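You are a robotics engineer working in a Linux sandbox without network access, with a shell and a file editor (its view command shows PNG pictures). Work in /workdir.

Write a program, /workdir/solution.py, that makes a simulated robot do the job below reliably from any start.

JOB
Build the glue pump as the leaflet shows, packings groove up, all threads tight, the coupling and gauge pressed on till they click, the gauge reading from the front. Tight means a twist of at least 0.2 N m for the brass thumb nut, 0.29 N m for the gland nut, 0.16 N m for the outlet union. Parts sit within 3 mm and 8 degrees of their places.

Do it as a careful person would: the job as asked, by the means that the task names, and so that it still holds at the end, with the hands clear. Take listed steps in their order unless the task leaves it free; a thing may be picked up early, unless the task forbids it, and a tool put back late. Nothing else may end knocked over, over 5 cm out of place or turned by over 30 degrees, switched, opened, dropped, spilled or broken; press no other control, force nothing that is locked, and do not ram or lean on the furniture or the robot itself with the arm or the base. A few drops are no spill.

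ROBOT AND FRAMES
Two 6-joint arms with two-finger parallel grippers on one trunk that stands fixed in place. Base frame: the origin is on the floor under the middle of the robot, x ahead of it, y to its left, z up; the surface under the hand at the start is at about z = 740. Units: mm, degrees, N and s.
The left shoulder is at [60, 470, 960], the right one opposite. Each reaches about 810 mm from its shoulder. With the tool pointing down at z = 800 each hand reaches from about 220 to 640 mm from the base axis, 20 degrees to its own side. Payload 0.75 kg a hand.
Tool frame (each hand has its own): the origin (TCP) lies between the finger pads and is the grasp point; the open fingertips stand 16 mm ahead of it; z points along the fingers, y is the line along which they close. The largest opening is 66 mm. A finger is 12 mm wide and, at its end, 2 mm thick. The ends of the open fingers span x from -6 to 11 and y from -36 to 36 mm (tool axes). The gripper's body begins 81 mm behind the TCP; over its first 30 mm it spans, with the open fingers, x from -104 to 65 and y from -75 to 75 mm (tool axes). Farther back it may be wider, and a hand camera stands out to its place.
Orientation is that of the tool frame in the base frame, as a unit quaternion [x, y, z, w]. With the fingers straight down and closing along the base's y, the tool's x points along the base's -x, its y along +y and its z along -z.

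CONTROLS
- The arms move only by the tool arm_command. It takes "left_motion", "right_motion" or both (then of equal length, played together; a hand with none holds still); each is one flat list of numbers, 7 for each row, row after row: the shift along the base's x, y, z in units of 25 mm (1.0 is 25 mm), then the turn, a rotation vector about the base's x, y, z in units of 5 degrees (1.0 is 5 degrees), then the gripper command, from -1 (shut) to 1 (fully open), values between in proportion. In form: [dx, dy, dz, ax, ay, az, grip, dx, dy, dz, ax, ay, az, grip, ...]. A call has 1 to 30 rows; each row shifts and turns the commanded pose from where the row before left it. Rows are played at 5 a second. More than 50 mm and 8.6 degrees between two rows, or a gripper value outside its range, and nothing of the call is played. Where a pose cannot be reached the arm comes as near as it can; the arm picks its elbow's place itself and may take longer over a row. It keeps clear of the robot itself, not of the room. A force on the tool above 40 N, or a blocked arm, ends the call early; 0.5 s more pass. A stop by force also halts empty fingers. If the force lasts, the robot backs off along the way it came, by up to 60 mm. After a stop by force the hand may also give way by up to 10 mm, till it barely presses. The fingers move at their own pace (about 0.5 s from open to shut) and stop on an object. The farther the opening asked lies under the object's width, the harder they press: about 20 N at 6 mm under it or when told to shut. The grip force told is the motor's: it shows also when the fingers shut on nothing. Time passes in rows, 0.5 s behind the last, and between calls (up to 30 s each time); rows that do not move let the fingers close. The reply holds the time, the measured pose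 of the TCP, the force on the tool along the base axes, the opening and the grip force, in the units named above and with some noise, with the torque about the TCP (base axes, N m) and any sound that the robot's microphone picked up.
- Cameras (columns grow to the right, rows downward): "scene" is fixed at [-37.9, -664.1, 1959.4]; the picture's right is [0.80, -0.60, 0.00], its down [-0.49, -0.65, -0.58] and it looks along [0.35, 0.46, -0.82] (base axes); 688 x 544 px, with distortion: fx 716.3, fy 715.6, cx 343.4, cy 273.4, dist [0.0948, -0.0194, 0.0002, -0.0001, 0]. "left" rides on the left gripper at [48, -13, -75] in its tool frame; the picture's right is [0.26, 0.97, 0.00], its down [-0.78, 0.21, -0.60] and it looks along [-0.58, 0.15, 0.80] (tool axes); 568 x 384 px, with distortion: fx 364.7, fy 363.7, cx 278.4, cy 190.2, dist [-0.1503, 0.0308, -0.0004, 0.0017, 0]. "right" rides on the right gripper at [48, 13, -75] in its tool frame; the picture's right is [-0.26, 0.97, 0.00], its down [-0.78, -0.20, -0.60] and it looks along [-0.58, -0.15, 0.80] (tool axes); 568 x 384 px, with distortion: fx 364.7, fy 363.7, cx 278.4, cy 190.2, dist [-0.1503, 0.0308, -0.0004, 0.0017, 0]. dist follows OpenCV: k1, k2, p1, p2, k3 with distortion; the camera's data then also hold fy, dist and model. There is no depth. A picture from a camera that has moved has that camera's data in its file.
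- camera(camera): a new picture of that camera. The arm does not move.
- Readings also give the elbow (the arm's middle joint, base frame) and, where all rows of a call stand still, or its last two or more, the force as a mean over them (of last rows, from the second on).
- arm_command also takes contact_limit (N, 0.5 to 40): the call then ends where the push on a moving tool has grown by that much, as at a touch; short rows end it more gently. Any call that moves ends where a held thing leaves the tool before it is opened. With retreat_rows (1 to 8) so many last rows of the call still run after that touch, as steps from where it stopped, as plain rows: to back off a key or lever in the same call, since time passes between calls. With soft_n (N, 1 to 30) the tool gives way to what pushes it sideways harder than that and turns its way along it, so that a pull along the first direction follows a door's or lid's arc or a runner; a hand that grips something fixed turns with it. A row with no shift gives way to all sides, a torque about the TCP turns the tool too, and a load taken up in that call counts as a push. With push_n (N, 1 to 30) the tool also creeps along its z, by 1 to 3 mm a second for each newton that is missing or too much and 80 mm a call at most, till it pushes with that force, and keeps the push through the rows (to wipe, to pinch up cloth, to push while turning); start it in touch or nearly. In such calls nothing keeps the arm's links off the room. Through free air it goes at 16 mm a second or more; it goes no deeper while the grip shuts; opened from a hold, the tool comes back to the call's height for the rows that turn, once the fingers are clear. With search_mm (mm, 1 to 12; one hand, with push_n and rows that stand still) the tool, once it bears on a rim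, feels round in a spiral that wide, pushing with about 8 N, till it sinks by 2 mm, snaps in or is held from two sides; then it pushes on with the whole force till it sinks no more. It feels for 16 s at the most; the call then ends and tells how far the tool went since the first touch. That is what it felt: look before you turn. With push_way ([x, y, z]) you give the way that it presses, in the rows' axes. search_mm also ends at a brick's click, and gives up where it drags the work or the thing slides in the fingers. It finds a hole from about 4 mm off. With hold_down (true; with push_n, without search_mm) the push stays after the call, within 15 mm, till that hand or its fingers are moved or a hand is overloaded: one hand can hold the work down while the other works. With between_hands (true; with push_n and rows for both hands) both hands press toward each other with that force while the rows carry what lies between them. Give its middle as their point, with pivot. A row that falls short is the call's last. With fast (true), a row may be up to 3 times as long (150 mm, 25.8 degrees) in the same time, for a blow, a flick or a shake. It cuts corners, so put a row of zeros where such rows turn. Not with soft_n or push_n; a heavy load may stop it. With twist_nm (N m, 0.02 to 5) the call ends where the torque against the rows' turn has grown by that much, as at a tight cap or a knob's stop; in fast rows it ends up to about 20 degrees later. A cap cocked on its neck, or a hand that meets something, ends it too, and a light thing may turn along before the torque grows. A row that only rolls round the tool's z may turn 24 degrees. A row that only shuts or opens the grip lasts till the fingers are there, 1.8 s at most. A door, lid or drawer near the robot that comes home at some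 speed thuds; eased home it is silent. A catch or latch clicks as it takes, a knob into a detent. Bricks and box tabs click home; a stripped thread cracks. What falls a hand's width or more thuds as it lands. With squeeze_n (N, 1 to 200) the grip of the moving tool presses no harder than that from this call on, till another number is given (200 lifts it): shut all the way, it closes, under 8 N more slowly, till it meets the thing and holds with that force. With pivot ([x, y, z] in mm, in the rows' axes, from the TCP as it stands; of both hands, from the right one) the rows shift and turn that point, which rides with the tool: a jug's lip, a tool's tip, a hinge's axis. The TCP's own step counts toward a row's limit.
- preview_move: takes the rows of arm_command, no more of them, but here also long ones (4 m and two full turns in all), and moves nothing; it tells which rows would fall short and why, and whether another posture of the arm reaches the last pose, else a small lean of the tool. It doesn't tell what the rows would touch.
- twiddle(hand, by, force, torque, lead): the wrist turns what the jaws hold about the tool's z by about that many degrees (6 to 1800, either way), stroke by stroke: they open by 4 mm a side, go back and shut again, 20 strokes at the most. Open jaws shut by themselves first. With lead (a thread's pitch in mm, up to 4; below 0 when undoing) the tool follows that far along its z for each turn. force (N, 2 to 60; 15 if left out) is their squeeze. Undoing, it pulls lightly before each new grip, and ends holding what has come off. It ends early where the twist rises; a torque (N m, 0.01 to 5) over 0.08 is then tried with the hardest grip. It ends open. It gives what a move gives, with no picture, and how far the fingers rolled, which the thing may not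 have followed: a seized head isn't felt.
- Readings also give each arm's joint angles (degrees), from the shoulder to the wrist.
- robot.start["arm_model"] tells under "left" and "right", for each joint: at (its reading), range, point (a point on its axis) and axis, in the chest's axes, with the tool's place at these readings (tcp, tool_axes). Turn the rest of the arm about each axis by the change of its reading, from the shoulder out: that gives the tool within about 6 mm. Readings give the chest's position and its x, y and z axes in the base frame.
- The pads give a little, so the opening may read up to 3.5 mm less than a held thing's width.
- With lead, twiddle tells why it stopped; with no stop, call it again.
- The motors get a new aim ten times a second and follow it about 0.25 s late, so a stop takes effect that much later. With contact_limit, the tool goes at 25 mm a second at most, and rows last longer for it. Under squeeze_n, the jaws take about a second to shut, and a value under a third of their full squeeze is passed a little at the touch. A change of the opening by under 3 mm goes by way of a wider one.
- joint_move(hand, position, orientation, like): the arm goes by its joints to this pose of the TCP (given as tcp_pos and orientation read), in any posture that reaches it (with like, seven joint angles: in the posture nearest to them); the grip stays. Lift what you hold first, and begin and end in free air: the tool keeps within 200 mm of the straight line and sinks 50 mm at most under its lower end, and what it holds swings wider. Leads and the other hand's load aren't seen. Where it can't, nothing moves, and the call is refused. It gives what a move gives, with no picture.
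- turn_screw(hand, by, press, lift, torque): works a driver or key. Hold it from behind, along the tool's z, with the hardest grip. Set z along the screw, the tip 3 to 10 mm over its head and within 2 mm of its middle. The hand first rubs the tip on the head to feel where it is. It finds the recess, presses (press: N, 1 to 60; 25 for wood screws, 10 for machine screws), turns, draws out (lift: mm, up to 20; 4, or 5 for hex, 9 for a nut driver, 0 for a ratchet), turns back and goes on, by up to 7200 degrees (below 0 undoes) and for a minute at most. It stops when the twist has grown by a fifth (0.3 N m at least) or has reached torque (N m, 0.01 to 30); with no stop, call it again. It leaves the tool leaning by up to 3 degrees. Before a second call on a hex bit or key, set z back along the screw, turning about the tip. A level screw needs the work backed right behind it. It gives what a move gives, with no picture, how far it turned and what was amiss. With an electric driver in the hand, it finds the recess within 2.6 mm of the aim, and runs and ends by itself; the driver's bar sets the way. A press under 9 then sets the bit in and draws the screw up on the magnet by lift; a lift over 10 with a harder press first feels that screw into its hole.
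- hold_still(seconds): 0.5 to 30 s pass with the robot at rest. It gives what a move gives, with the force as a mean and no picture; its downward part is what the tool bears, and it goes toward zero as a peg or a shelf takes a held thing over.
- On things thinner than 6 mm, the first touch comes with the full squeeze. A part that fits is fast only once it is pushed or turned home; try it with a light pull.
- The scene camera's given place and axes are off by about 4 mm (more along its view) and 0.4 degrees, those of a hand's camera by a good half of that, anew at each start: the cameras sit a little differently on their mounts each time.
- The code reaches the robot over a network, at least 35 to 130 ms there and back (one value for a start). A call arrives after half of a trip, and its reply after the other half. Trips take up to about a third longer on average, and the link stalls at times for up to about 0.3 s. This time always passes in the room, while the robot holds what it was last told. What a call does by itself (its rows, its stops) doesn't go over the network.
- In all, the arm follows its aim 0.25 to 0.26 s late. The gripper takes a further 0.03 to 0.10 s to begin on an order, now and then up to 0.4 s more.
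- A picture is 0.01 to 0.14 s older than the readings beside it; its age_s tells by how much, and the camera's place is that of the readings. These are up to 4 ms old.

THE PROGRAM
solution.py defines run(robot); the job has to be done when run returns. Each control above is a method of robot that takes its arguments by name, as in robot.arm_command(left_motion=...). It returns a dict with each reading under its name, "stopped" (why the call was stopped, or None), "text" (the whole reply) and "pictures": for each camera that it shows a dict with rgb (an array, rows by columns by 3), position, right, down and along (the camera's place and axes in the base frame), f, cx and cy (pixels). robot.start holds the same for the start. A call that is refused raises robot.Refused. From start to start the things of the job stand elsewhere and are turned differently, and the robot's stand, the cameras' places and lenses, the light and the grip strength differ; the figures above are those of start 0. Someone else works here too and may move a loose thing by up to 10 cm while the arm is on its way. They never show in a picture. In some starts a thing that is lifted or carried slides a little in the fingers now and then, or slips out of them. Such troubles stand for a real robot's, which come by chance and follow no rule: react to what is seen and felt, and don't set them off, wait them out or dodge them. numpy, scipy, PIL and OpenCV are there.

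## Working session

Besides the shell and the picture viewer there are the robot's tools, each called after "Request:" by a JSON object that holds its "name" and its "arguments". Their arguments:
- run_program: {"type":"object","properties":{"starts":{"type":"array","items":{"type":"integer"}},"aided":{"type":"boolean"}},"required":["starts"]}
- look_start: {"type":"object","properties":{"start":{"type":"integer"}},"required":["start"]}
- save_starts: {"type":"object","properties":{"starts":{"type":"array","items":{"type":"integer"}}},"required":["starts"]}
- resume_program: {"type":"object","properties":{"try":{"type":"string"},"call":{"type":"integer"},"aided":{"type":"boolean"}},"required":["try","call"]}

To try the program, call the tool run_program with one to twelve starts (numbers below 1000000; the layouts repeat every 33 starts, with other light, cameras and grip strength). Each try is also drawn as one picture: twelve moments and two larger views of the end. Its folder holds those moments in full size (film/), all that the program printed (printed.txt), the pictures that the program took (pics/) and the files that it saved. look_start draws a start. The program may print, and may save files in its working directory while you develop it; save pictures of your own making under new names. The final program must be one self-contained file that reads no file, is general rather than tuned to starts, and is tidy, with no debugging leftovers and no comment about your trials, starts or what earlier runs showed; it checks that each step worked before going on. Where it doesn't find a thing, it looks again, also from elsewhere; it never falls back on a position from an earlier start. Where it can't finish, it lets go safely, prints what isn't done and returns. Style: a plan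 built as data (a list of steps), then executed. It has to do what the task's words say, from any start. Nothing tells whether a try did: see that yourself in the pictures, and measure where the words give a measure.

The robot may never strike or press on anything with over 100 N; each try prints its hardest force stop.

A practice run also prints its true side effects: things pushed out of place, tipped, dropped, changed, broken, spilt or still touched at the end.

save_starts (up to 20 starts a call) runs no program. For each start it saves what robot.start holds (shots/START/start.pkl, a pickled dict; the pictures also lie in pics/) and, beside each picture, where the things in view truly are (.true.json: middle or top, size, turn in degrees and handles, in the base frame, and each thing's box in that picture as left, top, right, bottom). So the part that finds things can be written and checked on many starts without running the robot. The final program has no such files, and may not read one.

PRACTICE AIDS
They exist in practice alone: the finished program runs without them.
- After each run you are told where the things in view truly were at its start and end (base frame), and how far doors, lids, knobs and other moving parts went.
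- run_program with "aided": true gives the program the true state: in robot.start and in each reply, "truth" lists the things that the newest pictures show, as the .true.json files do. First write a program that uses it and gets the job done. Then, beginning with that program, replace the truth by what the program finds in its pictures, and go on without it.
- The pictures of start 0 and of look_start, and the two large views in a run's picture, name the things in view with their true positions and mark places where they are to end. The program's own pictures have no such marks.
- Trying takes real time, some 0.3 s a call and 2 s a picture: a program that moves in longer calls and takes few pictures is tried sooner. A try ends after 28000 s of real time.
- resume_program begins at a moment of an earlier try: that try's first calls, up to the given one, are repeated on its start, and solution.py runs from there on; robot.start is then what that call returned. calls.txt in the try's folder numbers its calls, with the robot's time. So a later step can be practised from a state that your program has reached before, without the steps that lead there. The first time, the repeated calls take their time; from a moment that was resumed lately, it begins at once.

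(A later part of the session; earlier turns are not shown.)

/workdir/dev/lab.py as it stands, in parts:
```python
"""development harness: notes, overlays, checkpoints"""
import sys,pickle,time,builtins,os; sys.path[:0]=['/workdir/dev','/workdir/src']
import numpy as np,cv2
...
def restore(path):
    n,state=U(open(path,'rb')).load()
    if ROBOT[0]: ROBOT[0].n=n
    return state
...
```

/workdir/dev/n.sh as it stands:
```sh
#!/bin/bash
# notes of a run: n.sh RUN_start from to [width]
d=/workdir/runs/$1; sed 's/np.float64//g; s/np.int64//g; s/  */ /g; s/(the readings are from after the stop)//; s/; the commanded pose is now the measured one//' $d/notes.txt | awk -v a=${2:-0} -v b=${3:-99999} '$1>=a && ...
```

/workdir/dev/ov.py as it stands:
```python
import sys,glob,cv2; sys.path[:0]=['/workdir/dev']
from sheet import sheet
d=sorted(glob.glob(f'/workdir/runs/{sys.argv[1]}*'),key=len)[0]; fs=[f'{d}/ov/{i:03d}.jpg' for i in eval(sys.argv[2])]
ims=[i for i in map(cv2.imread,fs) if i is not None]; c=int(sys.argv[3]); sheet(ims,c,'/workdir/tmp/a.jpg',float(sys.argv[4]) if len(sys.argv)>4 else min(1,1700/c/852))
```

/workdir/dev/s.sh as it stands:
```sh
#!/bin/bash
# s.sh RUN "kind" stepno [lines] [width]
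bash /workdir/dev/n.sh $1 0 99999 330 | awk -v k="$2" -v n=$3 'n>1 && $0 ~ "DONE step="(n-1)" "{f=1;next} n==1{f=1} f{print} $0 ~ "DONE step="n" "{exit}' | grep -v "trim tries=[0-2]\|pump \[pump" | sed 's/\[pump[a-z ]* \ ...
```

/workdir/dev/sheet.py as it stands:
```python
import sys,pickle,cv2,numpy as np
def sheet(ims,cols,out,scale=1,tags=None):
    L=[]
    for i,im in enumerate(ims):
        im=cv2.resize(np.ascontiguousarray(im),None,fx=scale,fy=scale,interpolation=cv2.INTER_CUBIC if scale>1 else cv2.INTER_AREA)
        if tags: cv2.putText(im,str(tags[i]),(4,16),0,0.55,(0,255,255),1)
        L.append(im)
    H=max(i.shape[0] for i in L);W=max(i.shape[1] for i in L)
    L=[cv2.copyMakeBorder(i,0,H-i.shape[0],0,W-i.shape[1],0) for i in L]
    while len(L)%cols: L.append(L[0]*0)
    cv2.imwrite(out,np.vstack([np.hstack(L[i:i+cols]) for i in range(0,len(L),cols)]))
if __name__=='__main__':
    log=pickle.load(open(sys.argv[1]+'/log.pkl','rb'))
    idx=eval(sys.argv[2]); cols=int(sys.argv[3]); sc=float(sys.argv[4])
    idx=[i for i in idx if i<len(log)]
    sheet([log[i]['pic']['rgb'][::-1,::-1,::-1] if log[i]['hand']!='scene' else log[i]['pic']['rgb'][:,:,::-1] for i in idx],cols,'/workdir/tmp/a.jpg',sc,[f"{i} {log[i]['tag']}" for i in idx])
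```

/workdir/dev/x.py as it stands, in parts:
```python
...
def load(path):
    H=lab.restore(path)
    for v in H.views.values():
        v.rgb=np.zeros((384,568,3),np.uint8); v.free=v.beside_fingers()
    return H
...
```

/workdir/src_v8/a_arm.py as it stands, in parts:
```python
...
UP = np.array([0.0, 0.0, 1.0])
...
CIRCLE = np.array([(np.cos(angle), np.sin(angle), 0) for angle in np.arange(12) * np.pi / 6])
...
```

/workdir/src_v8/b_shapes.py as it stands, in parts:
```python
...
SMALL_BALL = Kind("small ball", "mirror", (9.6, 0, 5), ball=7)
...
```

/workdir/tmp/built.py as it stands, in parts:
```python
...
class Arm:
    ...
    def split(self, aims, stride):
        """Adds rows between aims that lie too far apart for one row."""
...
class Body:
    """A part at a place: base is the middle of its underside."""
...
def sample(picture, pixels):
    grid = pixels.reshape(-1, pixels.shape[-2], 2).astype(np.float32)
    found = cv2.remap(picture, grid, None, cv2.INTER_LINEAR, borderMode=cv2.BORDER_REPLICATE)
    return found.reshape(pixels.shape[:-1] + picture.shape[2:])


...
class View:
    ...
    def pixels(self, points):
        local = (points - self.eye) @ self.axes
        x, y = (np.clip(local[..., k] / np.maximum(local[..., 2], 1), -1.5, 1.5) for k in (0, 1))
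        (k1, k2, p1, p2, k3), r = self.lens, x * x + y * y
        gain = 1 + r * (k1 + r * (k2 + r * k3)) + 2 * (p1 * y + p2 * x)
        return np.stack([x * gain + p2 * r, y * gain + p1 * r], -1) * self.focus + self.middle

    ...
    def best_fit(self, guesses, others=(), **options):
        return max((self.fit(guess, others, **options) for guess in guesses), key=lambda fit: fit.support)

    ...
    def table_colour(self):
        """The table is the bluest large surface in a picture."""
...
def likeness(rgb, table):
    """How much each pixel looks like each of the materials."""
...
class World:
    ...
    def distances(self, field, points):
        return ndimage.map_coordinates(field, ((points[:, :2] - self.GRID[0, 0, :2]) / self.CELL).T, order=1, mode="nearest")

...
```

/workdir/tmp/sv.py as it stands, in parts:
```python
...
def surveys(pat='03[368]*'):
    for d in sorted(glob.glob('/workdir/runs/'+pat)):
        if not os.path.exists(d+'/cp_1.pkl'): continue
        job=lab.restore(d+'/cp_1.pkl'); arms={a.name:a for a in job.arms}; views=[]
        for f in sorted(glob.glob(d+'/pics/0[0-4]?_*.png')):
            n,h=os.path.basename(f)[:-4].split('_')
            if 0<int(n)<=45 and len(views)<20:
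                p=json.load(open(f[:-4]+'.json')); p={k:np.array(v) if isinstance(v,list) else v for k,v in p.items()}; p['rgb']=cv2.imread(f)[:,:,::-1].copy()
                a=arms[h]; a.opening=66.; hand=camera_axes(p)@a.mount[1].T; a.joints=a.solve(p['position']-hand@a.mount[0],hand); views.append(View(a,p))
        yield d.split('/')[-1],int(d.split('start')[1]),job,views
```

```bash
cd /workdir; cat src/d_world.py
```

```text
from c_sight import *
from scipy.optimize import linear_sum_assignment


# ------------------------------------------------------------------ the table

AT_TIPS = 48
# Boxes that hold the right hand behind its fingers: their spans along the tool's axes, and a spacing for points on them.
HAND = [((-18, 19), (-76, 76), (-100, -71), 6.5), ((19, 42), (-26, 26), (-100, -81), 7), ((41, 66), (2, 24), (-93, -70), 6),
        ((-24, 24), (-58, 58), (-100, -84), 7), ((-30, 30), (-44, 44), (-110, -94), 9), ((-40, -18), (-22, 22), (-100, -82), 7),
        ((-110, -18), (-30, 30), (-140, -89), 14), ((-35, 35), (-35, 35), (-220, -100), 18)]


class Sighting:
    """Where one picture showed a part, kept in the camera's frame so that calibration can move it."""

    def __init__(self, view, body, merit, landmark=None):
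        self.view, self.kind, self.merit, self.landmark = view, body.kind, merit, landmark
        self.local = (body.mark() - view.eye) @ view.axes

    def ray(self):
        return self.view.axes @ self.local

    def place(self):
        ray = self.ray()
        return self.view.eye + ray * (TABLE + self.kind.mark[2] - self.view.eye[2]) / ray[2] - self.kind.mark

    def belongs_to(self, bodies):
        """Whether it is a seeming ball on or behind one of these bodies, as a hole or the end of a rod may be."""
        top, foot = self.place() + 2 * CIRCLE + self.kind.mark, self.place() + 7 * CIRCLE + UP
        return self.kind.ball and any(body.blocks(top, self.view.eye).any() or body.blocks(foot, self.view.eye).mean() > 0.6
                                      for body in bodies if not body.kind.ball)


def calibrate(arms, sightings, tolerance):
    """Fits the arms' joint and camera errors, and the landmarks' places, to the sightings."""
    landmarks = list({id(s.landmark): s.landmark for s in sightings}.values())
    prior = np.tile(np.array([0.6, 0.6, 0.6, 2, 2, 2, 1.5, 1.5, 1.5, 0.3, 0.3, 0.3, 5, 1.5, 1.5]), 2) ** -2
    for _ in range(3):
        normal = np.diag(np.r_[prior, np.full(2 * len(landmarks), 1e-4)])
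        pull = np.r_[-prior * np.concatenate([arm.errors for arm in arms]), np.zeros(2 * len(landmarks))]
        for sighting in sightings:
            view, ray = sighting.view, sighting.ray()
            depth, lever = norm(ray), view.eye + ray - view.at
            sight = np.outer(ray, ray) / depth ** 2
            whiten = (np.eye(3) - sight) / (0.1 + depth / 1200) + sight / (depth * (0.01 + depth / 1500 / sighting.kind.face[2]))
            miss = whiten @ (sighting.landmark.mark() - view.eye - ray)
            rates, first, own = np.zeros((3, len(pull))), 15 * arms.index(view.arm), 30 + 2 * landmarks.index(sighting.landmark)
            rates[:, first:first + 15] = np.c_[np.radians(view.jacobian[:3] + cross(view.jacobian[3:].T, lever).T),
                                               view.hand, np.radians(cross(view.hand.T, ray).T), np.eye(3)]
            rates[:, own:own + 2] = -np.eye(3)[:, :2]
            rates, weight = whiten @ rates, 1 / (1 + miss @ miss / tolerance ** 2)
            normal += weight * rates.T @ rates
            pull += weight * rates.T @ miss
            sighting.miss = miss
        step = np.linalg.solve(normal, pull)
        for arm, change in zip(arms, step[:30].reshape(2, 15)):
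            arm.errors += change
        for landmark, change in zip(landmarks, step[30:].reshape(-1, 2)):
            landmark.base[:2] += change
        for view in {s.view for s in sightings}:
            view.place()
    return normal


def gather(sightings, radius):
    """Gives the sightings of one part a common landmark; returns those seen more than once."""
    kept, left = [], [(s, s.place()) for s in sightings]
    while left:
        groups = [[(s, p) for s, p in left if s.kind is seed.kind and norm(p - at) < radius] for seed, at in left]
        group = max(groups, key=lambda members: sum(s.merit for s, _ in members))
        if len(group) < 2:
            break
        landmark = Body(group[0][0].kind, np.median([p for _, p in group], 0))
        for sighting, _ in group:
            sighting.landmark = landmark
            kept.append(sighting)
        left = [(s, p) for s, p in left if not any(s is member for member, _ in group)]
    return kept


def sightings_in(view, kinds):
    """All that looks like one of these kinds of part, the likeliest first."""
    found = []
    for score, guess in view.candidates(kinds):
        core = guess.kind.pieces[0][0] if guess.kind.pieces else guess.kind
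        body = view.fit(Body(core, guess.base), reach=2, doubt=(5, 5, 4, 1, 1, 1))
        if score * body.support > 0.1:
            found.append(Sighting(view, Body(guess.kind, body.base, body.axes), score * body.support))
    found.sort(key=lambda s: -s.merit * (0.3 if s.kind.ball else 1))
    kept = []
    for sighting in found:
        ray = sighting.ray() / norm(sighting.ray())
        rivals = [other for other in kept if norm(cross(ray, other.ray())) < 0.8 * other.kind.face[2] + 5]
        if all(other.kind.ball or (sighting.merit > 0.7 * other.merit and not sighting.kind.ball) for other in rivals):
            kept.append(sighting)
    return kept


def name_parts(sightings, kinds):
    """One place for each of the kinds listed, so that the sightings agree best with them."""
    spots = []
    for sighting in sorted(sightings, key=lambda s: -s.merit):
        near = [spot for spot in spots if norm(spot[0].place() - sighting.place()) < 12]
        near[0].append(sighting) if near else spots.append([sighting])
    merits = np.array([[sum(s.merit for s in spot if s.kind is kind) for kind in kinds] for spot in spots])
    parts = []
    for row, column in zip(*linear_sum_assignment(np.sqrt(merits.reshape(-1, len(kinds))), maximize=True)):
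        if merits[row, column] > 0.17:
            own = [s for s in spots[row] if s.kind is kinds[column]]
            parts.append(Body(kinds[column], np.average([s.place() for s in own], 0, [s.merit ** 3 for s in own])))
    return parts


class World:
    """What is known of the table: the parts, the wall, the leaflet and the arms' errors."""

    CELL = 5.0
    GRID = np.dstack([*np.mgrid[150:900:CELL, -650:850:CELL], np.full((150, 300), TABLE)])

    def __init__(self, arms):
        self.arms, self.parts, self.pump = arms, [], None
        self.bare = np.zeros(self.GRID.shape[:2], bool)

    def take_stock(self, views, sightings):
        """Calibrates the arms on the survey's pictures and lists their parts; tells whether all were found."""
        clear = [s for s in sightings if s.merit > 0.25 and not s.kind.ball]
        for radius, tolerance in (30, 15), (20, 6), (10, 3), (5, 2):
            calibrate(self.arms, gather(clear, radius), tolerance)
        kinds = [FOOT] + [kind for kind, count in LOOSE.items() for _ in range(count)]
        for _ in range(2):
            self.parts = name_parts([s for s in sightings if not s.belongs_to(self.parts)], kinds)
            for part in self.parts:
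                self.find_heading(part, views)
        anchors = []
        for part in self.parts:
            for kind, at in part.kind.pieces or [(part.kind, (0, 0, 0))]:
                landmark = Body(kind, part.point(*at), part.axes) if part.kind.pieces else part
                anchors += self.anchors(views, landmark, [other for other in self.parts if other is not part])
        calibrate(self.arms, anchors, 2)
        for part in self.parts:
            if part.kind.pieces:
                self.refit(part, views)
        self.map_table(views)
        self.pump = next((part for part in self.parts if part.kind is FOOT), None)
        if self.pump:
            shown, edgy = sum(self.ground_in(view).astype(int) for view in views)
            self.marked, self.surveyed = ndimage.binary_dilation(edgy > 0.35 * shown), copy.deepcopy((self.pump.base, self.pump.axes))
        return len(self.parts) == len(kinds)

    @staticmethod
    def anchors(views, landmark, others):
        """The close, clear sightings of a landmark."""
        mark = landmark.mark()
        others = [other for other in others if norm(other.base - landmark.base) < other.kind.radius + other.kind.height + 30]
        for view in views:
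            if not landmark.kind.ball and norm(mark - view.eye) < 480 and view.shows(view.pixels(mark[None]))[0]:
                body = view.fit(landmark, others, doubt=(2, 2, 3, 0.2, 0.2, 1))
                if body.support > 0.45 and body.shown > 0.7:
                    yield Sighting(view, body, body.support, landmark)

    @staticmethod
    def find_heading(part, views):
        near = [view for view in views if norm(part.mark() - view.eye) < 480] or views
        if part.kind is GAUGE:
            part.axes = spin(np.argmax(sum(view.needle(part) for view in near)) - NEEDLE)
        elif part.kind.pieces:
            part.axes = spin(np.argmax(sum(view.turned_to_fit(part) for view in near)))

    @staticmethod
    def refit(part, views):
        fits = [view.fit(part, reach=2) for view in views if norm(part.mark() - view.eye) < 480]
        best = max(fits + [part], key=lambda fit: fit.support * fit.shown)
        part.base, part.axes = best.base, best.axes

    def map_table(self, views):
        """Finds the bare table, and from it the wall at its end and the leaflet."""
        x, y = self.GRID[..., 0], self.GRID[..., 1]
        surely = (x > 380) & (y > -400) & (y < 580) & ((x < 570) | (abs(y - 50) > 280))
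        for view in views:
            pixels = view.pixels(self.GRID)
            seen = view.shows(pixels) & (norm(self.GRID - view.eye, axis=2) < 520)
            colours = sample(cv2.blur(view.rgb, (3, 3)), pixels)
            table = seen & (likeness(colours, view.table_colour())["table"] > 0.5) & (colours.min(2) < 235)
            if (seen & surely).sum() > 500 and table[seen & surely].mean() > 0.4:
                self.bare |= ndimage.binary_opening(table, iterations=2)
        ends = (y[0] > 560) & (self.bare[(x[:, 0] > 350) & (x[:, 0] < 750)].mean(0) < 0.25)
        self.wall = y[0][ends].min(initial=850) - self.CELL
        taken = ~self.bare
        for *at, radius, _ in pillars_of(self.parts):
            taken &= norm(self.GRID[..., :2] - at, axis=2) > radius + 12
        leaflet = ndimage.binary_opening(taken & (x > 530) & (y > -300) & (y < 400), iterations=5)
        leaflet = leaflet.astype(np.uint8)
        if leaflet.any():
            cv2.fillConvexPoly(leaflet, cv2.convexHull(cv2.findNonZero(leaflet)), 1)
        self.from_leaflet = (ndimage.distance_transform_edt(1 - leaflet) - ndimage.distance_transform_edt(leaflet)) * self.CELL
        self.from_clutter = (ndimage.distance_transform_edt(~ndimage.binary_opening(taken, iterations=2)) - 0.5) * self.CELL

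    def distances(self, field, points):
        return ndimage.map_coordinates(field, ((points[:, :2] - self.GRID[0, 0, :2]) / self.CELL).T, order=1, mode="nearest")

    def room(self, points):
        """How far these points keep from the wall and the leaflet, which leans back."""
        leaflet = self.distances(self.from_leaflet, points) + np.minimum((points[:, 2] - TABLE) / 5, 15)
        return min((self.wall - points[:, 1]).min(), leaflet.min())

    def crowding(self, points, pillars):
        """A penalty for these points of a hand coming near the pillars, other clutter, the wall or the leaflet."""
        height = points[:, 2] - TABLE
        gaps = [np.maximum(self.distances(self.from_clutter, points), height - 13).min() + 4, height[AT_TIPS:].min() + 4]
        aside, over = gaps_between(points, pillars, 8, 6)
        gap = min(gaps + [np.maximum(aside, 1.5 * over).min(initial=99)])
        return max(8 - gap, 0) ** 2 * 1.5 + 300 * max(1 - gap, 0) + max(35 - self.room(points), 0) ** 2 / 10

    def from_plate(self, points):
        """How far outside the edge of the pump's plate these points lie."""
        return (abs((points - self.pump.point(*PLATE_MIDDLE)) @ self.pump.axes[:, :2]) - PLATE_HALF).max(-1)

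    def ground(self, points):
        """The spots of the table, or of the pump's foot, under these points."""
        return points * [1, 1, 0] + np.multiply.outer(TABLE + PLATE * (self.from_plate(points) < -7), UP)

    def rests_at(self, kind, spot, unrest):
        """The ways (tilt, height, play in the tilt) in which a part may lie there: on the table, on the plate, or propped on its edge."""
        edge = self.from_plate(spot) / (max(kind.radius, kind.height / 2) + 20)
        rests = [(tilt, height + rise, 0) for tilt, height in kind.rests(unrest) for rise in [0] * int(edge > -1) + [PLATE] * int(edge < 1)]
        if abs(edge) < 1 and not (kind.ball or kind.pieces):
            rests += [(tilt, -(kind.rims() @ turn([0, tilt, 0])[2]).min(), 8) for tilt in (20, 45, 68, 112, 135, 160)
                      if tilt < (60 if kind is GASKET else unrest)]
        return rests

    def bears(self, body, slack):
        """Whether the table and the pump's plate would bear a body that lies so."""
        points = body.base + body.kind.rims() @ body.axes.T
        gap = np.maximum(self.from_plate(points), points[:, 2] - TABLE - PLATE).min()
        steady = any(abs(tilt - body.tilt()) < 6 for tilt, _ in body.kind.rests())
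        if points[:, 2].min() > TABLE + PLATE / 2:
            return steady and self.from_plate(body.middle()) < slack
        return -slack < gap and (steady or gap < slack)

    def lying_at(self, view, kind, spot, others, reach, unrest):
        """The part in that of its resting poses, its middle on the line of sight to spot, which the picture bears out best."""
        fits, sight = [], view.eye - spot
        for *rest, play in self.rests_at(kind, spot, unrest):
            guesses = []
            for bearing in range(0, kind.period if kind.pieces else 360 if rest[0] % 180 else 1, 12):
                body = resting(kind, rest, bearing, np.r_[spot[:2], TABLE])
                body.base += sight * [1, 1, 0] * (body.middle() - spot)[2] / sight[2]
                score, shift = view.search(body, others, reach)
                body.base += shift
                guesses += [(score, body)] * int(self.bears(body, 10))
            fits += [view.fit(body, others, doubt=(5, 5, 0.5 + play / 3, 1 + play, 1 + play, 8))
                     for _, body in sorted(guesses, key=lambda guess: -guess[0])[:4]]
        return max((fit for fit in fits if self.bears(fit, 6)), key=lambda fit: fit.evidence, default=Body(kind, spot))

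    def ground_in(self, view):
        """The cells of the ground that the view shows clear of the known parts, and those of them that show an edge."""
        clear, cells = view.free.copy(), self.ground(self.GRID)
        for part in self.parts:
            for x, y, radius, top in part.columns():
                if part is not self.pump or top > TABLE + PLATE + 1:
                    rims = [[x, y, z] + (radius + 3) * CIRCLE for z in (self.ground(np.array([x, y, 0]))[2], top + 2)]
                    cv2.fillConvexPoly(clear, cv2.convexHull(view.pixels(np.vstack(rims)).astype(np.int32)), 0)
        pixels = view.pixels(cells)
        shown = (sample(cv2.erode(clear, np.ones((9, 9))), pixels) > 0) & (norm(cells - view.eye, axis=2) < 520)
        return np.array([shown, shown & (sample(cv2.dilate(norm(view.field, axis=2), np.ones((5, 5))), pixels) > 0.4)])

    def strays(self, view):
        """Spots of the ground on which the view shows something new."""
        (base, axes), cells = self.surveyed, self.GRID.reshape(-1, 3)
        cells = np.where(self.from_plate(cells)[:, None] < 20, base + (cells - self.pump.base) @ self.pump.axes @ axes.T, cells)
        marked = self.distances(self.marked * 1.0, cells).reshape(self.marked.shape) > 0.5
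        found = self.ground_in(view)[1] & ~marked & (self.from_clutter > 6)
        labels = ndimage.label(ndimage.binary_dilation(found, iterations=2))[0] * found
        sizes = np.bincount(labels[found], minlength=1)
        return [self.ground(self.GRID[labels == label].mean(0)) for label in np.argsort(-sizes)[:5] if sizes[label] > 3]

    def free_spots(self, part, wanted, *ways):
        """A few places on the bare table, with the wanted room round them, well within the reach of the arms."""
        spots = self.GRID[::4, ::4].reshape(-1, 3)
        room = np.minimum(self.distances(self.from_clutter, spots), spots[:, 0] - 230)
        for *at, radius, top in pillars_of(self.parts):
            room = np.minimum(room, norm(spots[:, :2] - at, axis=1) - radius - min(top - TABLE, 90) / 3)
        room -= part.kind.radius
        costs = np.maximum(wanted - room, 0) ** 2 / 5 + 1e4 * (room < 12) + norm(spots - part.base, axis=1) / 50
        for arm, lean in ways:
            reach = norm((spots - arm.shoulder)[:, :2], axis=1) - WRIST * np.sin(np.radians(abs(lean)))
            costs += np.maximum(reach - 500, 0) ** 2 / 150
        for _ in range(3):
            spot = spots[costs.argmin()]
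            if costs.min() < 1e4:
                yield spot
            costs += 1e4 * (norm(spots - spot, axis=1) < 60)


def pillars_of(bodies):
    return np.vstack([np.zeros((0, 4))] + [body.columns() for body in bodies])


def gaps_between(points, pillars, wide, high):
    """How far beside and above each pillar each point lies, for those that may come that near."""
    points = points[points[:, 2] < pillars[:, 3].max(initial=0) + high]
    reach = pillars[:, 2:3] + wide
    near = (pillars[:, :2] + reach > points[:, :2].min(0, initial=1e4)) & (pillars[:, :2] - reach < points[:, :2].max(0, initial=-1e4))
    x, y, radius, top = pillars[near.all(1)].T[:, :, None]
    return np.hypot(points[:, 0] - x, points[:, 1] - y) - radius, points[:, 2] - top


@lru_cache(None)
def hand_points(opening, side):
    """Points over the surface of that side's hand, in the tool's frame; the first AT_TIPS of them lie on the fingertips."""
    stations = np.array([[np.interp(-z, -FINGER[:, 0], column) for column in FINGER.T] for z in np.arange(16, -60, -6)])
    points = [[(x, finger * (opening / 2 + y), z) for z, x0, x1, *ys in stations for x in np.linspace(x0, x1, 4)
               for y in ys for finger in (-1, 1)]]
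    for *spans, step in HAND:
        ticks = [np.linspace(low, high, int((high - low) / step) + 2) for low, high in spans]
        grid = np.stack(np.meshgrid(*ticks), -1).reshape(-1, 3)
        outside = (grid[:, 2] == spans[2][1]) | np.isin(grid[:, 0], spans[0]) | np.isin(grid[:, 1], spans[1])
        points.append(grid[outside] * [1, -side, 1])
    return np.vstack(points)
```

```bash
cd /workdir; python3 dev/ov.py 046_start1050 "[109,111,112,114,116,118]" 3; grep -h " pick \[small ball\| pick \[large ball" runs/046_start1050/notes.txt | cut -c1-160; python3 - <<'E'
import json,glob
for s in range(33):
    T={}
    for f in glob.glob(f'/workdir/shots/{s}/pics/*.true.json'):
        d=json.load(open(f))
        for t in (d if isinstance(d,list) else d['things']):
            if 'steel ball' in t['name'] or 'holder' in t['name']: T[t['name']]=t
    if any(t['centre'][2]>750 for t in T.values()) or s<2: print(s,{k:(v['centre'],v.get('size')) for k,v in T.items()})
E
```

```text
80 pick [large ball [328.7 585.0 740.0] s0.57 v1.00] moved=[-1.6 -1.7 -0.0] yaw=-0.18 tilt=0.00 truth= #6
1039 pick [small ball [214.1 373.5 740.0] s0.45 v1.00] moved=[-1.4  0.3  0.0] yaw=-0.00 tilt=0.00 truth= #109
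1050 pick [small ball [216.9 371.2 748.0] s0.63 v1.00] moved=[ 2.7 -2.3  8.0] yaw=-0.01 tilt=0.00 truth= #111
1071 pick [small ball [349.5 -73.0 748.0] s0.60 v1.00] moved=[-0.5 -3.0  8.0] yaw=-0.04 tilt=0.00 truth= #112
1084 pick [small ball [354.1 -69.8 748.0] s0.56 v1.00] moved=[ 4.6  3.3 -0.0] yaw=-0.06 tilt=0.00 truth= #114
1100 pick [small ball [361.1 -63.6 748.0] s0.56 v1.00] moved=[ 7.0  6.2 -0.0] yaw=-0.02 tilt=0.00 truth= #116
1114 pick [small ball [360.2 -51.6 748.0] s0.29 v1.00] moved=[-0.8 11.9 -0.0] yaw=-0.02 tilt=0.00 truth= #118
1119 pick [small ball [358.6 -49.7 740.0] s0.53 v1.00] moved=[ 0.3 -1.8 -0.0] yaw=-0.08 tilt=0.00 truth= #120
0 {'large steel ball': ([553.0, 151.0, 749.0], [19.0, 19.0, 19.0]), 'small steel ball': ([429.0, 270.0, 747.0], [14.0, 14.0, 14.0])}
1 {'large steel ball': ([341.0, 28.0, 749.0], [19.0, 19.0, 19.0]), 'small steel ball': ([287.0, 301.0, 747.0], [14.0, 14.0, 14.0])}
27 {'large steel ball': ([342.0, 580.0, 749.0], [19.0, 19.0, 19.0]), 'small steel ball': ([226.0, 368.0, 755.0], [14.0, 14.0, 14.0])}
```

View /workdir/tmp/a.jpg

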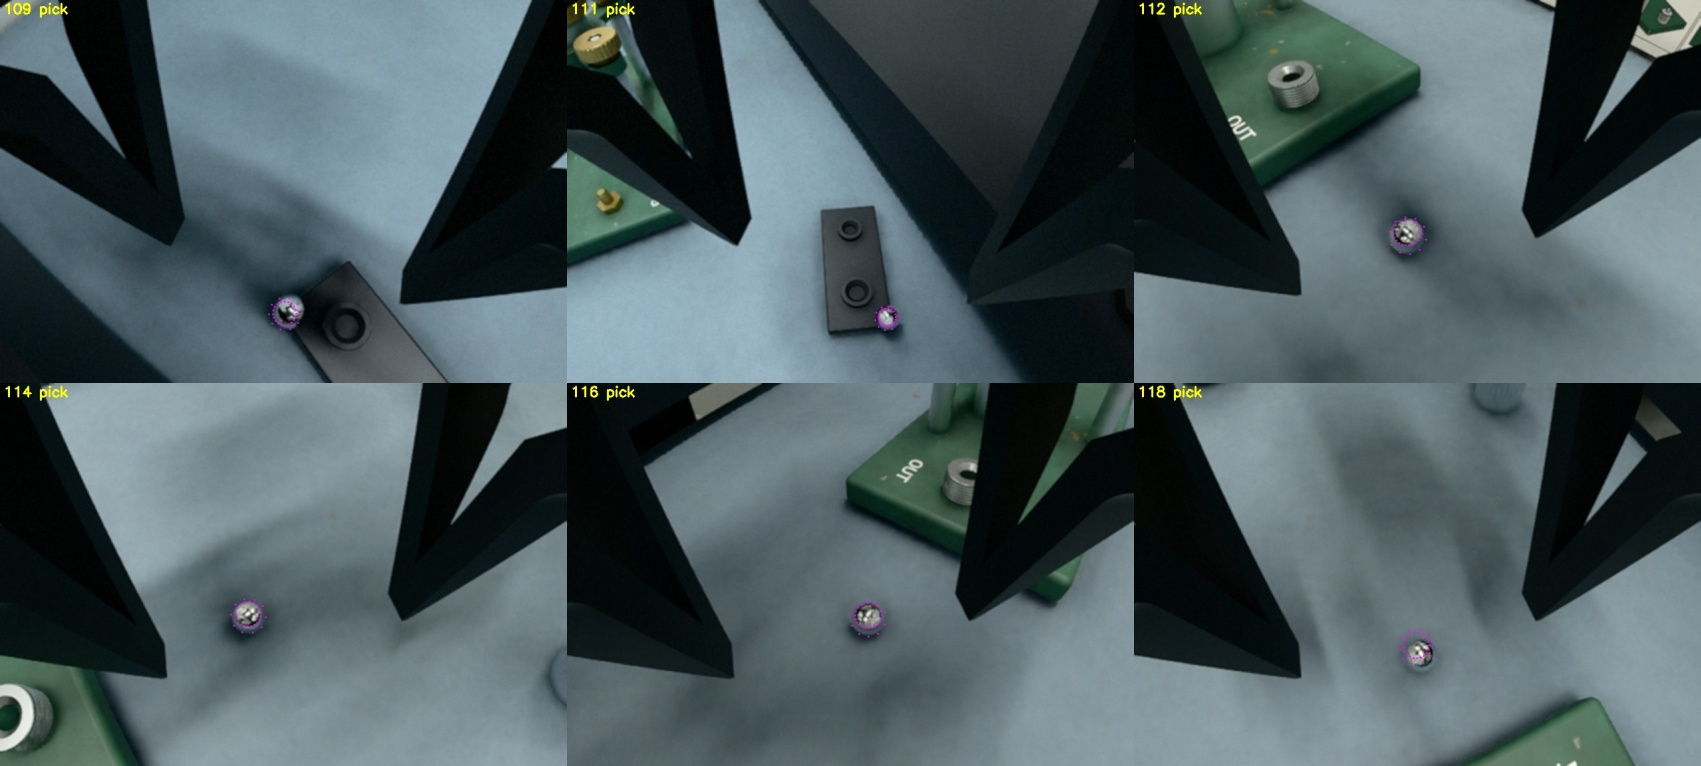

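```bash
cd /workdir; cat src/c_sight.py | sed -n 1,284p
```

```text
from b_shapes import *
import copy
from scipy import fft, special


# ------------------------------------------------------------------ the pictures

FINGER = np.array([(16, -0.3, 9.2, 0, 2), (-25, -17, 19, 3.5, 18), (-36, -21, 27, 4.5, 23),
                   (-48, -26, 30, 6, 26), (-58, -23, 24, 7, 26.5)])


def sample(picture, pixels):
    grid = pixels.reshape(-1, pixels.shape[-2], 2).astype(np.float32)
    found = cv2.remap(picture, grid, None, cv2.INTER_LINEAR, borderMode=cv2.BORDER_REPLICATE)
    return found.reshape(pixels.shape[:-1] + picture.shape[2:])


def edge_field(picture):
    """Each pixel's edge direction as a doubled angle, of length near 1 on a clear edge."""
    dx, dy = (cv2.Sobel(picture, -1, a, 1 - a, scale=1 / 8) for a in (1, 0))
    xx, yy, xy = (cv2.transform(a * b, np.ones((1, 3))) for a, b in ((dx, dx), (dy, dy), (dx, dy)))
    return np.dstack([xx - yy, 2 * xy]) / (xx + yy + 50)[..., None]


class View:
    """One picture of a hand's camera, and where that camera truly was."""

    def __init__(self, arm, picture):
        self.arm, self.opening, self.rgb = arm, arm.opening, picture["rgb"]
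        self.focus = np.array([picture["f"], picture.get("fy", picture["f"])])
        self.middle, self.lens = np.array([picture["cx"], picture["cy"]]), np.array(picture["dist"], float)
        hand = camera_axes(picture) @ arm.mount[1].T
        self.joints = arm.inverse(picture["position"] - hand @ arm.mount[0], hand, arm.joints)
        self.place()
        self.free = self.beside_fingers()

    @property
    @lru_cache(2)
    def picture(self):
        return cv2.GaussianBlur(self.rgb.astype(np.float32), (0, 0), 0.7)

    @property
    @lru_cache(2)
    def field(self):
        return cv2.GaussianBlur(edge_field(self.picture), (0, 0), 1)

    def place(self):
        errors, mount = self.arm.errors, self.arm.mount
        self.at, self.hand, self.jacobian = self.arm.truly(self.joints)
        self.eye = self.at + self.hand @ (mount[0] + errors[6:9])
        self.axes = self.hand @ turn(errors[9:12]) @ mount[1]

    def imagined(self, joints, opening):
        """What this camera would take in from another posture."""
        view = copy.copy(self)
        view.joints, view.opening = joints, opening
        view.place()
        if opening != self.opening:
            view.free = view.beside_fingers()
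        return view

    def pixels(self, points):
        local = (points - self.eye) @ self.axes
        x, y = (np.clip(local[..., k] / np.maximum(local[..., 2], 1), -1.5, 1.5) for k in (0, 1))
        (k1, k2, p1, p2, k3), r = self.lens, x * x + y * y
        gain = 1 + r * (k1 + r * (k2 + r * k3)) + 2 * (p1 * y + p2 * x)
        return np.stack([x * gain + p2 * r, y * gain + p1 * r], -1) * self.focus + self.middle

    def beside_fingers(self):
        free = np.zeros(self.rgb.shape[:2], np.uint8)
        free[1:-1, 1:-1] = 1
        for side in -1, 1:
            for pair in zip(FINGER, FINGER[1:]):
                corners = np.array([(x, side * (self.opening / 2 + y), row[0])
                                    for row in pair for x in row[1:3] for y in row[3:]])
                hull = cv2.convexHull(self.pixels(self.at + corners @ self.hand.T).astype(np.int32))
                cv2.fillConvexPoly(free, hull, 0)
        return cv2.erode(free, cv2.getStructuringElement(cv2.MORPH_ELLIPSE, (11, 11)))

    def shows(self, pixels):
        return sample(self.free, pixels) > 0

    def clear_of(self, bodies, points):
        """Which of these points none of the bodies hides."""
        clear = np.ones(len(points), bool)
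        for body in bodies:
            clear &= ~body.blocks(points + 0.004 * (self.eye - points), self.eye)
        return clear

    def edges(self, body, others=(), spacing=3.0, near=None):
        """The body's visible edge points, their pixels, the normals there, and the visible share."""
        step = spacing * norm(body.mark() - self.eye) / self.focus[0]
        points, tangents = body.kind.outline((self.eye - body.base) @ body.axes, step)
        points, tangents = body.base + points @ body.axes.T, tangents @ body.axes.T
        if near:
            close = norm(points - near[0], axis=1) < near[1]
            points, tangents = points[close], tangents[close]
        if not len(points):
            return points, points[:, :2], points[:, :2], 0.0
        pixels = self.pixels(points)
        along = self.pixels(points + 0.1 * tangents) - pixels
        normals = along[:, ::-1] * [-1, 1] / (norm(along, axis=1)[:, None] + 1e-9)
        keep = self.shows(pixels)
        keep[keep] = self.clear_of(others, points[keep])
        return points[keep], pixels[keep], normals[keep], keep.mean()

    def search(self, body, others, reach, near=None, frame=np.eye(3)):
        """The shift of the body, along the frame's first two axes, that lays its edges on the picture's."""
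        points, pixels, normals, _ = self.edges(body, others, 4.0, near)
        if len(pixels) < 8:
            return 0.0, np.zeros(3)
        centre = points.mean(0)
        depth = max((centre - self.eye) @ self.axes[:, 2], 50)
        reach = int(reach * self.focus[0] / depth) + 2
        steps = np.arange(-reach, reach + 1, 1 + reach // 16)
        shifts = np.stack(np.meshgrid(steps, steps), -1).reshape(-1, 2)
        doubled = np.c_[normals[:, 0] ** 2 - normals[:, 1] ** 2, 2 * normals.prod(1)]
        scores = (sample(self.field, pixels + shifts[:, None]) * doubled).sum(2).mean(1)
        best = np.argmax(scores - 0.03 * (norm(shifts, axis=1) / reach) ** 2)
        rates = self.pixels(centre + frame.T[:2]) - self.pixels(centre)
        return scores[best], frame[:, :2] @ np.linalg.lstsq(rates.T, shifts[best], rcond=None)[0]

    def nearest_edges(self, pixels, normals, width):
        """How far along each normal the picture's edge lies, and how clear it is."""
        offsets = np.arange(-width - 1.5, width + 1.51, 0.5)
        across, along = pixels[:, None] + offsets[:, None] * normals[:, None], normals[:, None, ::-1] * [1, -1]
        profile = sum(sample(self.picture, across + k * along) for k in (-1, 0, 1)) / 3
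        slope, offsets = norm(profile[:, 2:] - profile[:, :-2], axis=2), offsets[2:-2]
        before, here, after = slope[:, :-2], slope[:, 1:-1], slope[:, 2:]
        merit = (here >= before) * (here > after) * np.sqrt(here) * np.exp(-(offsets / width) ** 2)
        best = np.arange(len(merit)), merit.argmax(1)
        before, here, after, found = before[best], here[best], after[best], merit[best] > 0
        miss = offsets[best[1]] + found * 0.25 * (before - after) / np.minimum(before - 2 * here + after, -1e-6)
        return miss, found * here ** 2 / (here ** 2 + 64)

    def fit(self, guess, others=(), reach=0.0, doubt=(5, 5, 0.01, 0.01, 0.01, 3), frame=np.eye(3), near=None):
        """The pose near guess that the picture shows. doubt: mm along and degrees about frame's axes."""
        body = Body(guess.kind, guess.base, guess.axes)
        if reach:
            body.base += self.search(body, others, reach, near, frame)[1]
        prior, moved = np.diag(np.r_[doubt[:3], np.radians(doubt[3:])] ** -2.0), np.zeros(6)
        for width in 3.5, 2.5, 2.0, 1.5, 1.5:
            points, pixels, normals, body.shown = self.edges(body, others, near=near)
            if len(points) < 12:
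                body.support = body.evidence = 0.0
                return body
            miss, clear = self.nearest_edges(pixels, normals, width)
            rates = np.stack([((self.pixels(points + 0.01 * way) - pixels) * normals).sum(1) for way in np.eye(3)], 1)
            mark = body.mark()
            rates = 100 * np.c_[rates @ frame, cross(points - mark, rates) @ frame]
            step = np.zeros(6)
            for _ in range(3):
                weights = clear / (1 + ((miss - rates @ step) / (0.4 * width)) ** 2) / 4
                step = np.linalg.solve((rates.T * weights) @ rates + prior, (rates.T * weights) @ miss - prior @ moved)
            moved += step
            rotation = turn(np.degrees(frame @ step[3:]))
            body.axes, body.base = rotation @ body.axes, mark + frame @ step[:3] + rotation @ (body.base - mark)
            body.support = np.mean(clear * np.exp(-(miss - rates @ step) ** 2))
            body.evidence = (body.support - 0.3) * len(points)
        return body

    def best_fit(self, guesses, others=(), **options):
        return max((self.fit(guess, others, **options) for guess in guesses), key=lambda fit: fit.support)

    def in_fingers(self, guess):
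        """The pose of a held part, which may have slid or swung there."""
        def best(starts, reach, doubt):
            return max((self.fit(start, (), reach, doubt, self.hand) for start in starts),
                       key=lambda fit: fit.evidence - 1.5 * abs(wrap(fit.heading() - guess.heading())) * bool(fit.kind.pieces))

        (x, y, z), seen = self.hand.T, best(guess.swivelled(18), 3, (2, 1.5, 1, 1, 3, 3))
        wide = seen
        if seen.support < 0.33:
            far = best([guess.turned(by * y, self.at + 9 * z) for by in range(-80, 81, 8)], 7, (3, 1.5, 3, 2, 4, 4))
            wide = far if far.support > seen.support + 0.12 else seen
        for _ in range(3 * (seen.support < 0.55)):
            swung = [wide.turned(by, self.at + 12 * z) for by in (-14 * y, -7 * y, 7 * y, 14 * y, -4 * x, 4 * x)]
            slid = [Body(wide.kind, wide.base + by * z, wide.axes) for by in (-9, -6, -3, 3, 6)]
            wide = best(wide.swivelled(12) + swung + slid, 7, (3, 1.5, 3, 2, 4, 4))
        return wide if wide.support > seen.support + 0.08 else seen

    def table_colour(self):
        """The table is the bluest large surface in a picture."""
        colours = cv2.blur(self.rgb, (5, 5))[::4, ::4][self.free[::4, ::4] > 0]
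        colours = colours[colours[:, 1] > 55]
        if len(colours) < 100:
            return np.array([130, 150, 165])
        blueness = tint_of(colours) @ [-1, 1] - abs(tint_of(colours).sum(1) + 0.07) / 2
        return np.median(colours[abs(blueness - np.percentile(blueness, 85)) < 0.05], 0)

    def has_colour(self, body, share=0.55, others=()):
        """Whether a small or brass part shows its colour; the others are known well enough by their edges."""
        kind = body.kind
        if kind.ball or kind.height > 25 and kind.colour != "brass":
            return True
        points = body.base + np.vstack([(r0 + r1) / 2 * CIRCLE + (z0 + z1) / 2 * UP for _, _, r0, z0, r1, z1 in kind.cones]) @ body.axes.T
        pixels = self.pixels(points)
        like = likeness(sample(self.picture, pixels[None]), self.table_colour())[kind.colour][0]
        shown = self.shows(pixels) & self.clear_of(others, points)
        return like[shown].sum() > share * shown.sum()

    def turned_to_fit(self, body):
        """How well each heading, in steps of one degree, lays the body's edges on the picture's."""
        points, tangents = body.kind.outline(UP * 1e4, 4.0)
        spins = np.array([spin(angle).T for angle in range(360)])
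        pixels = self.pixels(body.base + points @ spins)
        x, y = np.moveaxis(self.pixels(body.base + (points + 0.1 * tangents) @ spins) - pixels, -1, 0)
        field = sample(cv2.GaussianBlur(self.field, (0, 0), 1.1), pixels)
        agreement = (field[..., 0] * (y * y - x * x) - field[..., 1] * 2 * x * y) / (x * x + y * y + 1e-9)
        return ((agreement - 0.1) * self.shows(pixels)).mean(1)

    def needle(self, gauge):
        """How red the dial is along each heading, in steps of one degree, on a line through or beside its middle."""
        lines = np.dstack(np.meshgrid(np.arange(2, 17, 0.5), np.arange(-2, 2.1, 0.4), 0))
        pixels = self.pixels(gauge.mark() + np.array([lines @ spin(angle).T for angle in range(360)]))
        red = tint_of(sample(self.picture, pixels))[..., 0]
        return ndimage.gaussian_filter1d(((red - np.median(red)) * self.shows(pixels)).mean(2).max(1), 2, mode="wrap")

    def plate_near(self, pump):
        """The pump, shifted and turned so that its plate covers the most green and the least table."""
        grid = np.dstack(np.meshgrid(np.arange(-190, 191, 2), np.arange(-130, 131, 2), 0)) + PLATE_MIDDLE
        table, choices, (wide, deep) = self.table_colour(), [], PLATE_HALF // 2
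        for angle in range(-32, 33, 2):
            axes = spin(angle) @ pump.axes
            pixels = self.pixels(pump.base + grid @ axes.T)
            like = likeness(sample(self.picture, pixels), table)
            cover = cv2.blur((like["green"] - like["table"]) * self.shows(pixels), (2 * wide + 1, 2 * deep + 1))[deep:-deep, wide:-wide]
            shift = grid[deep:-deep, wide:-wide].reshape(-1, 3)[cover.argmax()] - PLATE_MIDDLE
            choices.append((cover.max(), Body(pump.kind, pump.base + axes @ shift, axes)))
        return max(choices, key=lambda choice: choice[0])[1]

    def candidates(self, kinds):
        """Places on the table where a round top face of these kinds seems to lie."""
        height, size = self.eye[2] - TABLE, 600
        scale, nadir = height / 300, self.eye[:2]
        ahead = self.axes[:2, 2] / max(-self.axes[2, 2], 0.5)
        corner = nadir + ahead * height * 0.8 - size / 2 * scale
        grid = np.dstack([*np.meshgrid(np.arange(size), np.arange(size), indexing="ij")]) * scale + corner
        pixels = self.pixels(np.dstack([grid, np.full((size, size), TABLE)]))
        flat, free = sample(self.picture, pixels), self.shows(pixels)
        kx, ky = np.meshgrid(fft.fftfreq(size), fft.rfftfreq(size), indexing="ij")
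        k, angle = (2 * np.pi * np.hypot(kx, ky) + 1e-6).astype(np.float32), np.arctan2(ky, kx).astype(np.float32)
        field, soft = edge_field(flat) * free[..., None], np.exp(-0.3 * k * k)
        edges = soft * (fft.rfft2(field[..., 1]) * np.sin(2 * angle) - fft.rfft2(field[..., 0]) * np.cos(2 * angle))
        tints = {name: soft * fft.rfft2(like * free) for name, like in likeness(flat, self.table_colour()).items()}
        for kind in kinds:
            z, inner, outer = kind.face
            grow = height / (height - z)
            radii = [r * grow / scale * k for r in (inner, outer) if r]
            rings = fft.irfft2(edges * sum(special.j0(x) - 2 * special.j1(x) / x for x in radii)) / len(radii)
            tint = fft.irfft2(tints[kind.colour] * special.j0((inner + outer) / 2 * grow / scale * k))
            around = fft.irfft2(tints[kind.ground[0]] * special.j0(kind.ground[1] * grow / scale * k))
            score = rings * (0.15 + 0.85 * tint) * np.clip(around / (0.85 if kind.ball else 0.6) + 0.1, 0, 1)
            peaks = np.argwhere((score == cv2.dilate(score, np.ones((15, 15)))) & (score > 0.2))
            for peak in sorted(peaks, key=lambda at: -score[tuple(at)])[:10 if kind.ball else LOOSE.get(kind, 1) + 3]:
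                yield score[tuple(peak)], Body(kind, [*nadir + (grid[tuple(peak)] - nadir) / grow, TABLE])


def tint_of(rgb):
    """Redness and blueness against green, which do not change with the brightness."""
    logs = np.log(np.asarray(rgb, np.float32) + 8)
    return logs[..., [0, 2]] - logs[..., 1:2]


def likeness(rgb, table):
    """How much each pixel looks like each of the materials."""
    red, blue = np.moveaxis(tint_of(rgb) - tint_of(table), -1, 0)
    light = rgb[..., 1] / np.float32(table[1])
    contrast = rgb[..., 1] / (cv2.medianBlur(rgb[..., 1].astype(np.uint8), 31) + 1.0) - 1
    glare = np.clip((rgb.min(-1) - 205) / 30, 0, 1)

    def within(value, low, high, soft=0.06):
        return np.clip(np.minimum(value - low, high - value) / soft + 0.5, 0, 1)

    return {"table": within(red, -0.13, 0.08, 0.04) * within(blue, -0.07, 0.1, 0.04) * within(light, 0.5, 9),
            "black": within(light, -1, 0.55) * within(blue, -0.15, 0.2),
            "mirror": within(abs(contrast), 0.07, 9, 0.1) * within(blue, -0.32, 0.12) * within(red, -0.2, 0.35),
            "steel": within(red, -0.2, 0.24) * within(blue, -0.2, 0.15),
            "white": np.maximum(within(red - blue, 0.09, 0.42) * within(blue, -0.24, 0.03), glare),
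            "brass": np.maximum(within(red, 0.1, 0.55) * within(blue, -1.4, -0.2), 0.7 * glare),
            "orange": within(red, 0.5, 1.3) * within(blue, -1.5, -0.33),
            "red": within(red, 0.6, 3) * within(blue, -0.75, 0.3),
            "blue": within(red, -2, -0.25) * within(blue, 0.15, 1),
            "green": within(red, -0.8, -0.04) * within(blue, -0.6, -0.16)}
```

```bash
cd /workdir; cat > tmp/q3.py <<'E'
import sys,glob,pickle; sys.path[:0]=['/workdir/dev','/workdir/src']
import lab; from f_job import *
for d in sorted(glob.glob('runs/046*')+glob.glob('runs/043*')+glob.glob('runs/039*')):
    try: job=lab.restore(d+'/cp_1.pkl')
    except Exception as e: print(d,'x',repr(e)[:50]); continue
    W=job.world; print(d[5:],int(d.split('start')[1])%33,[(p.kind.name[0],round(float(W.distances(W.from_clutter,p.base[None])[0]))) for p in W.parts if p.kind.ball],end=' | ')
print()
for n in 109,111,112,114,116,120:
    tag,view,bs=pickle.load(open(f'runs/046_start1050/ov/{n:03d}.pkl','rb')); base=bs[0][1]
    out=[]
    for z in 740,748:
        f=view.best_fit([Body(SMALL_BALL,np.r_[base[:2],z]+s) for s in (0*UP,*4*CIRCLE[::2],*8*CIRCLE)],(),reach=2)
        px=view.pixels(np.vstack([f.base*[1,1,0]+748*UP+r*CIRCLE for r in (13,16)])); bl=likeness(sample(view.picture,px[None]),view.table_colour())['black'][0]
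        out.append(f'{z}: {f.base} s{f.support:.2f} black {bl.mean():.2f}')
    print(n,out)
E
OMP_NUM_THREADS=1 timeout 200 python3 tmp/q3.py
```

```text
039_start39 6 [('l', 80), ('s', 87)] | 039_start44 11 [('s', 45), ('l', 133)] | 039_start56 23 [('l', 55), ('s', 37)] | 039_start58 25 [('l', 74), ('s', 84)] | 039_start61 28 [('s', 174), ('l', 58)] | 039_start62 29 [('s', 55), ('l', 65)] | 039_start64 31 [('l', 35), ('s', 118)] | 039_start66 0 [('l', 141), ('s', 40)] | 039_start68 2 [('s', 114), ('l', 88)] | 039_start82 16 [('l', 43), ('s', 132)] | 039_start84 18 [('l', 134), ('s', 47)] | 039_start90 24 [('l', 77), ('s', 40)] | 043_start115 16 [('l', 43), ('s', 137)] | 043_start117 18 [('l', 137), ('s', 47)] | 043_start36 3 [('l', 55), ('s', 151)] | 043_start38 5 [('l', 63)] | 043_start41 8 [('l', 64), ('s', 31)] | 043_start45 12 [('l', 38), ('s', 76)] | 043_start47 14 [('l', 51), ('s', 121)] | 043_start52 19 [('l', 83), ('s', 74)] | 043_start54 21 [('l', 32), ('s', 34)] | 043_start59 26 [('l', 59), ('s', 108)] | 043_start63 30 [('l', 62), ('s', 91)] | 043_start91 25 [('s', 84), ('l', 79)] | 046_start1045 22 [('s', 96), ('l', 85)] | 046_start1046 23 [('l', 50), ('s', 37)] | 046_start1047 24 [('l', 77), ('s', 39)] | 046_start1048 25 [('l', 79), ('s', 80)] | 046_start1049 26 [('s', 109), ('l', 58)] | 046_start1050 27 [('l', 109), ('s', 17)] | 046_start1051 28 [('s', 174), ('l', 58)] | 046_start1052 29 [('l', 66), ('s', 56)] | 046_start1053 30 [('l', 64), ('s', 87)] | 046_start1054 31 [('l', 40), ('s', 123)] | 046_start1055 32 [('l', 34), ('s', 124)] | 046_start1056 0 [('l', 139), ('s', 39)] | 
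109 ['740: [213.9 373.3 740.0] s0.48 black 0.63', '748: [215.9 370.9 748.0] s0.40 black 0.67']
111 ['740: [215.0 369.4 740.0] s0.62 black 0.58', '748: [216.9 371.3 748.0] s0.63 black 0.48']
112 ['740: [352.2 -69.6 740.0] s0.53 black 0.04', '748: [349.5 -73.0 748.0] s0.59 black 0.14']
114 ['740: [356.4 -71.1 740.0] s0.57 black 0.14', '748: [354.1 -69.7 748.0] s0.56 black 0.06']
116 ['740: [358.5 -60.2 740.0] s0.58 black 0.00', '748: [361.1 -63.6 748.0] s0.56 black 0.00']
120 ['740: [358.5 -49.6 740.0] s0.56 black 0.00', '748: [361.2 -48.3 748.0] s0.52 black 0.00']
```

```bash
cd /workdir; echo 1051; bash dev/s.sh 046_start1051 x 16 60 200 | grep -v "trim\|descend"; echo 1054; bash dev/s.sh 046_start1054 x 19 70 200 | grep -v "trim\|descend"
```

```text
1051
1163 plan kind=coupling arm=right lean=29 cost=42.73 relay=None
1167 pick s0.49 v1.00 moved=[-0.3 0.8 -0.0] yaw=0.00 tilt=0.00 truth= #96
1172 grip opening=20.90 force=23.00 miss=[1.4 0.1 0.1]
1176 held s0.68 v0.69 moved=[-1.8 -0.9 0.8] tilt=[-0.1 1.2 0.5] #97
1181 hover d=[0.2 0.2 1.6] F=[-7.7 -9.8 1.5] op=20.90
1182 sunk d=[ 0.9 1.0 -1.9] F=[ -8.3 -10.4 2.0] op=20.90
1184 wiggled d=[-0.4 0.5 -7.0] F=[ -8.0 -11.2 3.2] op=20.90
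1185 press force=4 d=[ 0.1 -0.1 -0.0] heard=[]
1186 press force=7 d=[-0.2 -0.6 -4.0] heard=['snap']
1192 inspect s0.56 v1.00 Ps0.00 d=[-0.6 -0.1 3.6] tilt=1.06 yaw=0.00 = #100
1195 inspect s0.54 v1.00 Ps0.00 d=[-0.6 -0.0 3.7] tilt=1.20 yaw=0.00 = #102
1195 TROUBLE why=it sits too high
1200 refind Ps0.62 moved=[1.8 0.5 0.3] yaw=-0.21 #103
1200 strokes cost=28.84 arm=left lean=22 first=340 last=290
1203 inspect s0.54 v1.00 Ps0.00 d=[-0.1 0.1 1.2] tilt=0.58 yaw=0.00 = #105
1213 inspect s0.86 v1.00 Ps0.00 d=[ 0.0 0.4 -0.2] tilt=1.79 yaw=-0.00 = #107
1213 DONE step=16 clock=2175.00
1054
1386 plan kind=gauge arm=right lean=22 cost=6.64 relay=[310.0 70.0 740.0]
1388 pick s0.67 v1.00 moved=[ 0.5 0.4 -0.0] yaw=82.00 tilt=0.00 truth= #117
1394 grip opening=42.40 force=33.20 miss=[-1.2 -1.2 -0.9]
1400 plan kind=gauge arm=left lean=-12 cost=9.03 relay=None
1404 pick s0.49 v1.00 moved=[-1.7 -1.8 -0.0] yaw=-240.00 tilt=0.00 truth= #118
1412 grip opening=42.60 force=32.90 miss=[-0.9 0.8 -0.8]
1413 TROUBLE why=the left arm was stopped: stopped in row 5 (left hand): the held thing left the tool
1418 search s0.50 v1.00 [gauge [441.4 -79.5 769.2] s0.30 v1.00] [gauge [306.4 68.7 740.0] s0.50 v1.00] ev=[25, 0, 25] #119
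1418 plan kind=gauge arm=left lean=0 cost=17.86 relay=None
1420 pick s0.57 v1.00 moved=[-0.3 -0.4 -0.7] yaw=-237.00 tilt=0.00 truth= #120
1425 grip opening=42.40 force=33.10 miss=[-0.2 -0.8 0.5]
1429 held s0.76 v0.77 moved=[-0.7 0.1 0.5] tilt=[ 0.2 -0.2 0.4] #121
1433 hover d=[-0.1 0.6 -1.1] F=[-8.6 6.5 2.1] op=42.40
1434 sunk d=[-0.1 1.1 -2.4] F=[-5.9 6.5 3.4] op=42.40
1436 wiggled d=[ -0.1 0.0 -10.5] F=[-0.5 -0.4 3.0] op=42.40
1437 press force=4 d=[ 0.5 0.3 -1.0] heard=['snap']
1440 strokes cost=23.26 arm=left lean=-12 first=100 last=70
1445 inspect s0.80 v1.00 Ps0.00 d=[-0.1 0.8 -0.5] tilt=0.00 yaw=0.36 = #124
1458 inspect s0.79 v1.00 Ps0.00 d=[-0.1 0.8 -0.4] tilt=0.00 yaw=0.25 = #126
1458 DONE step=19 clock=2605.00
```

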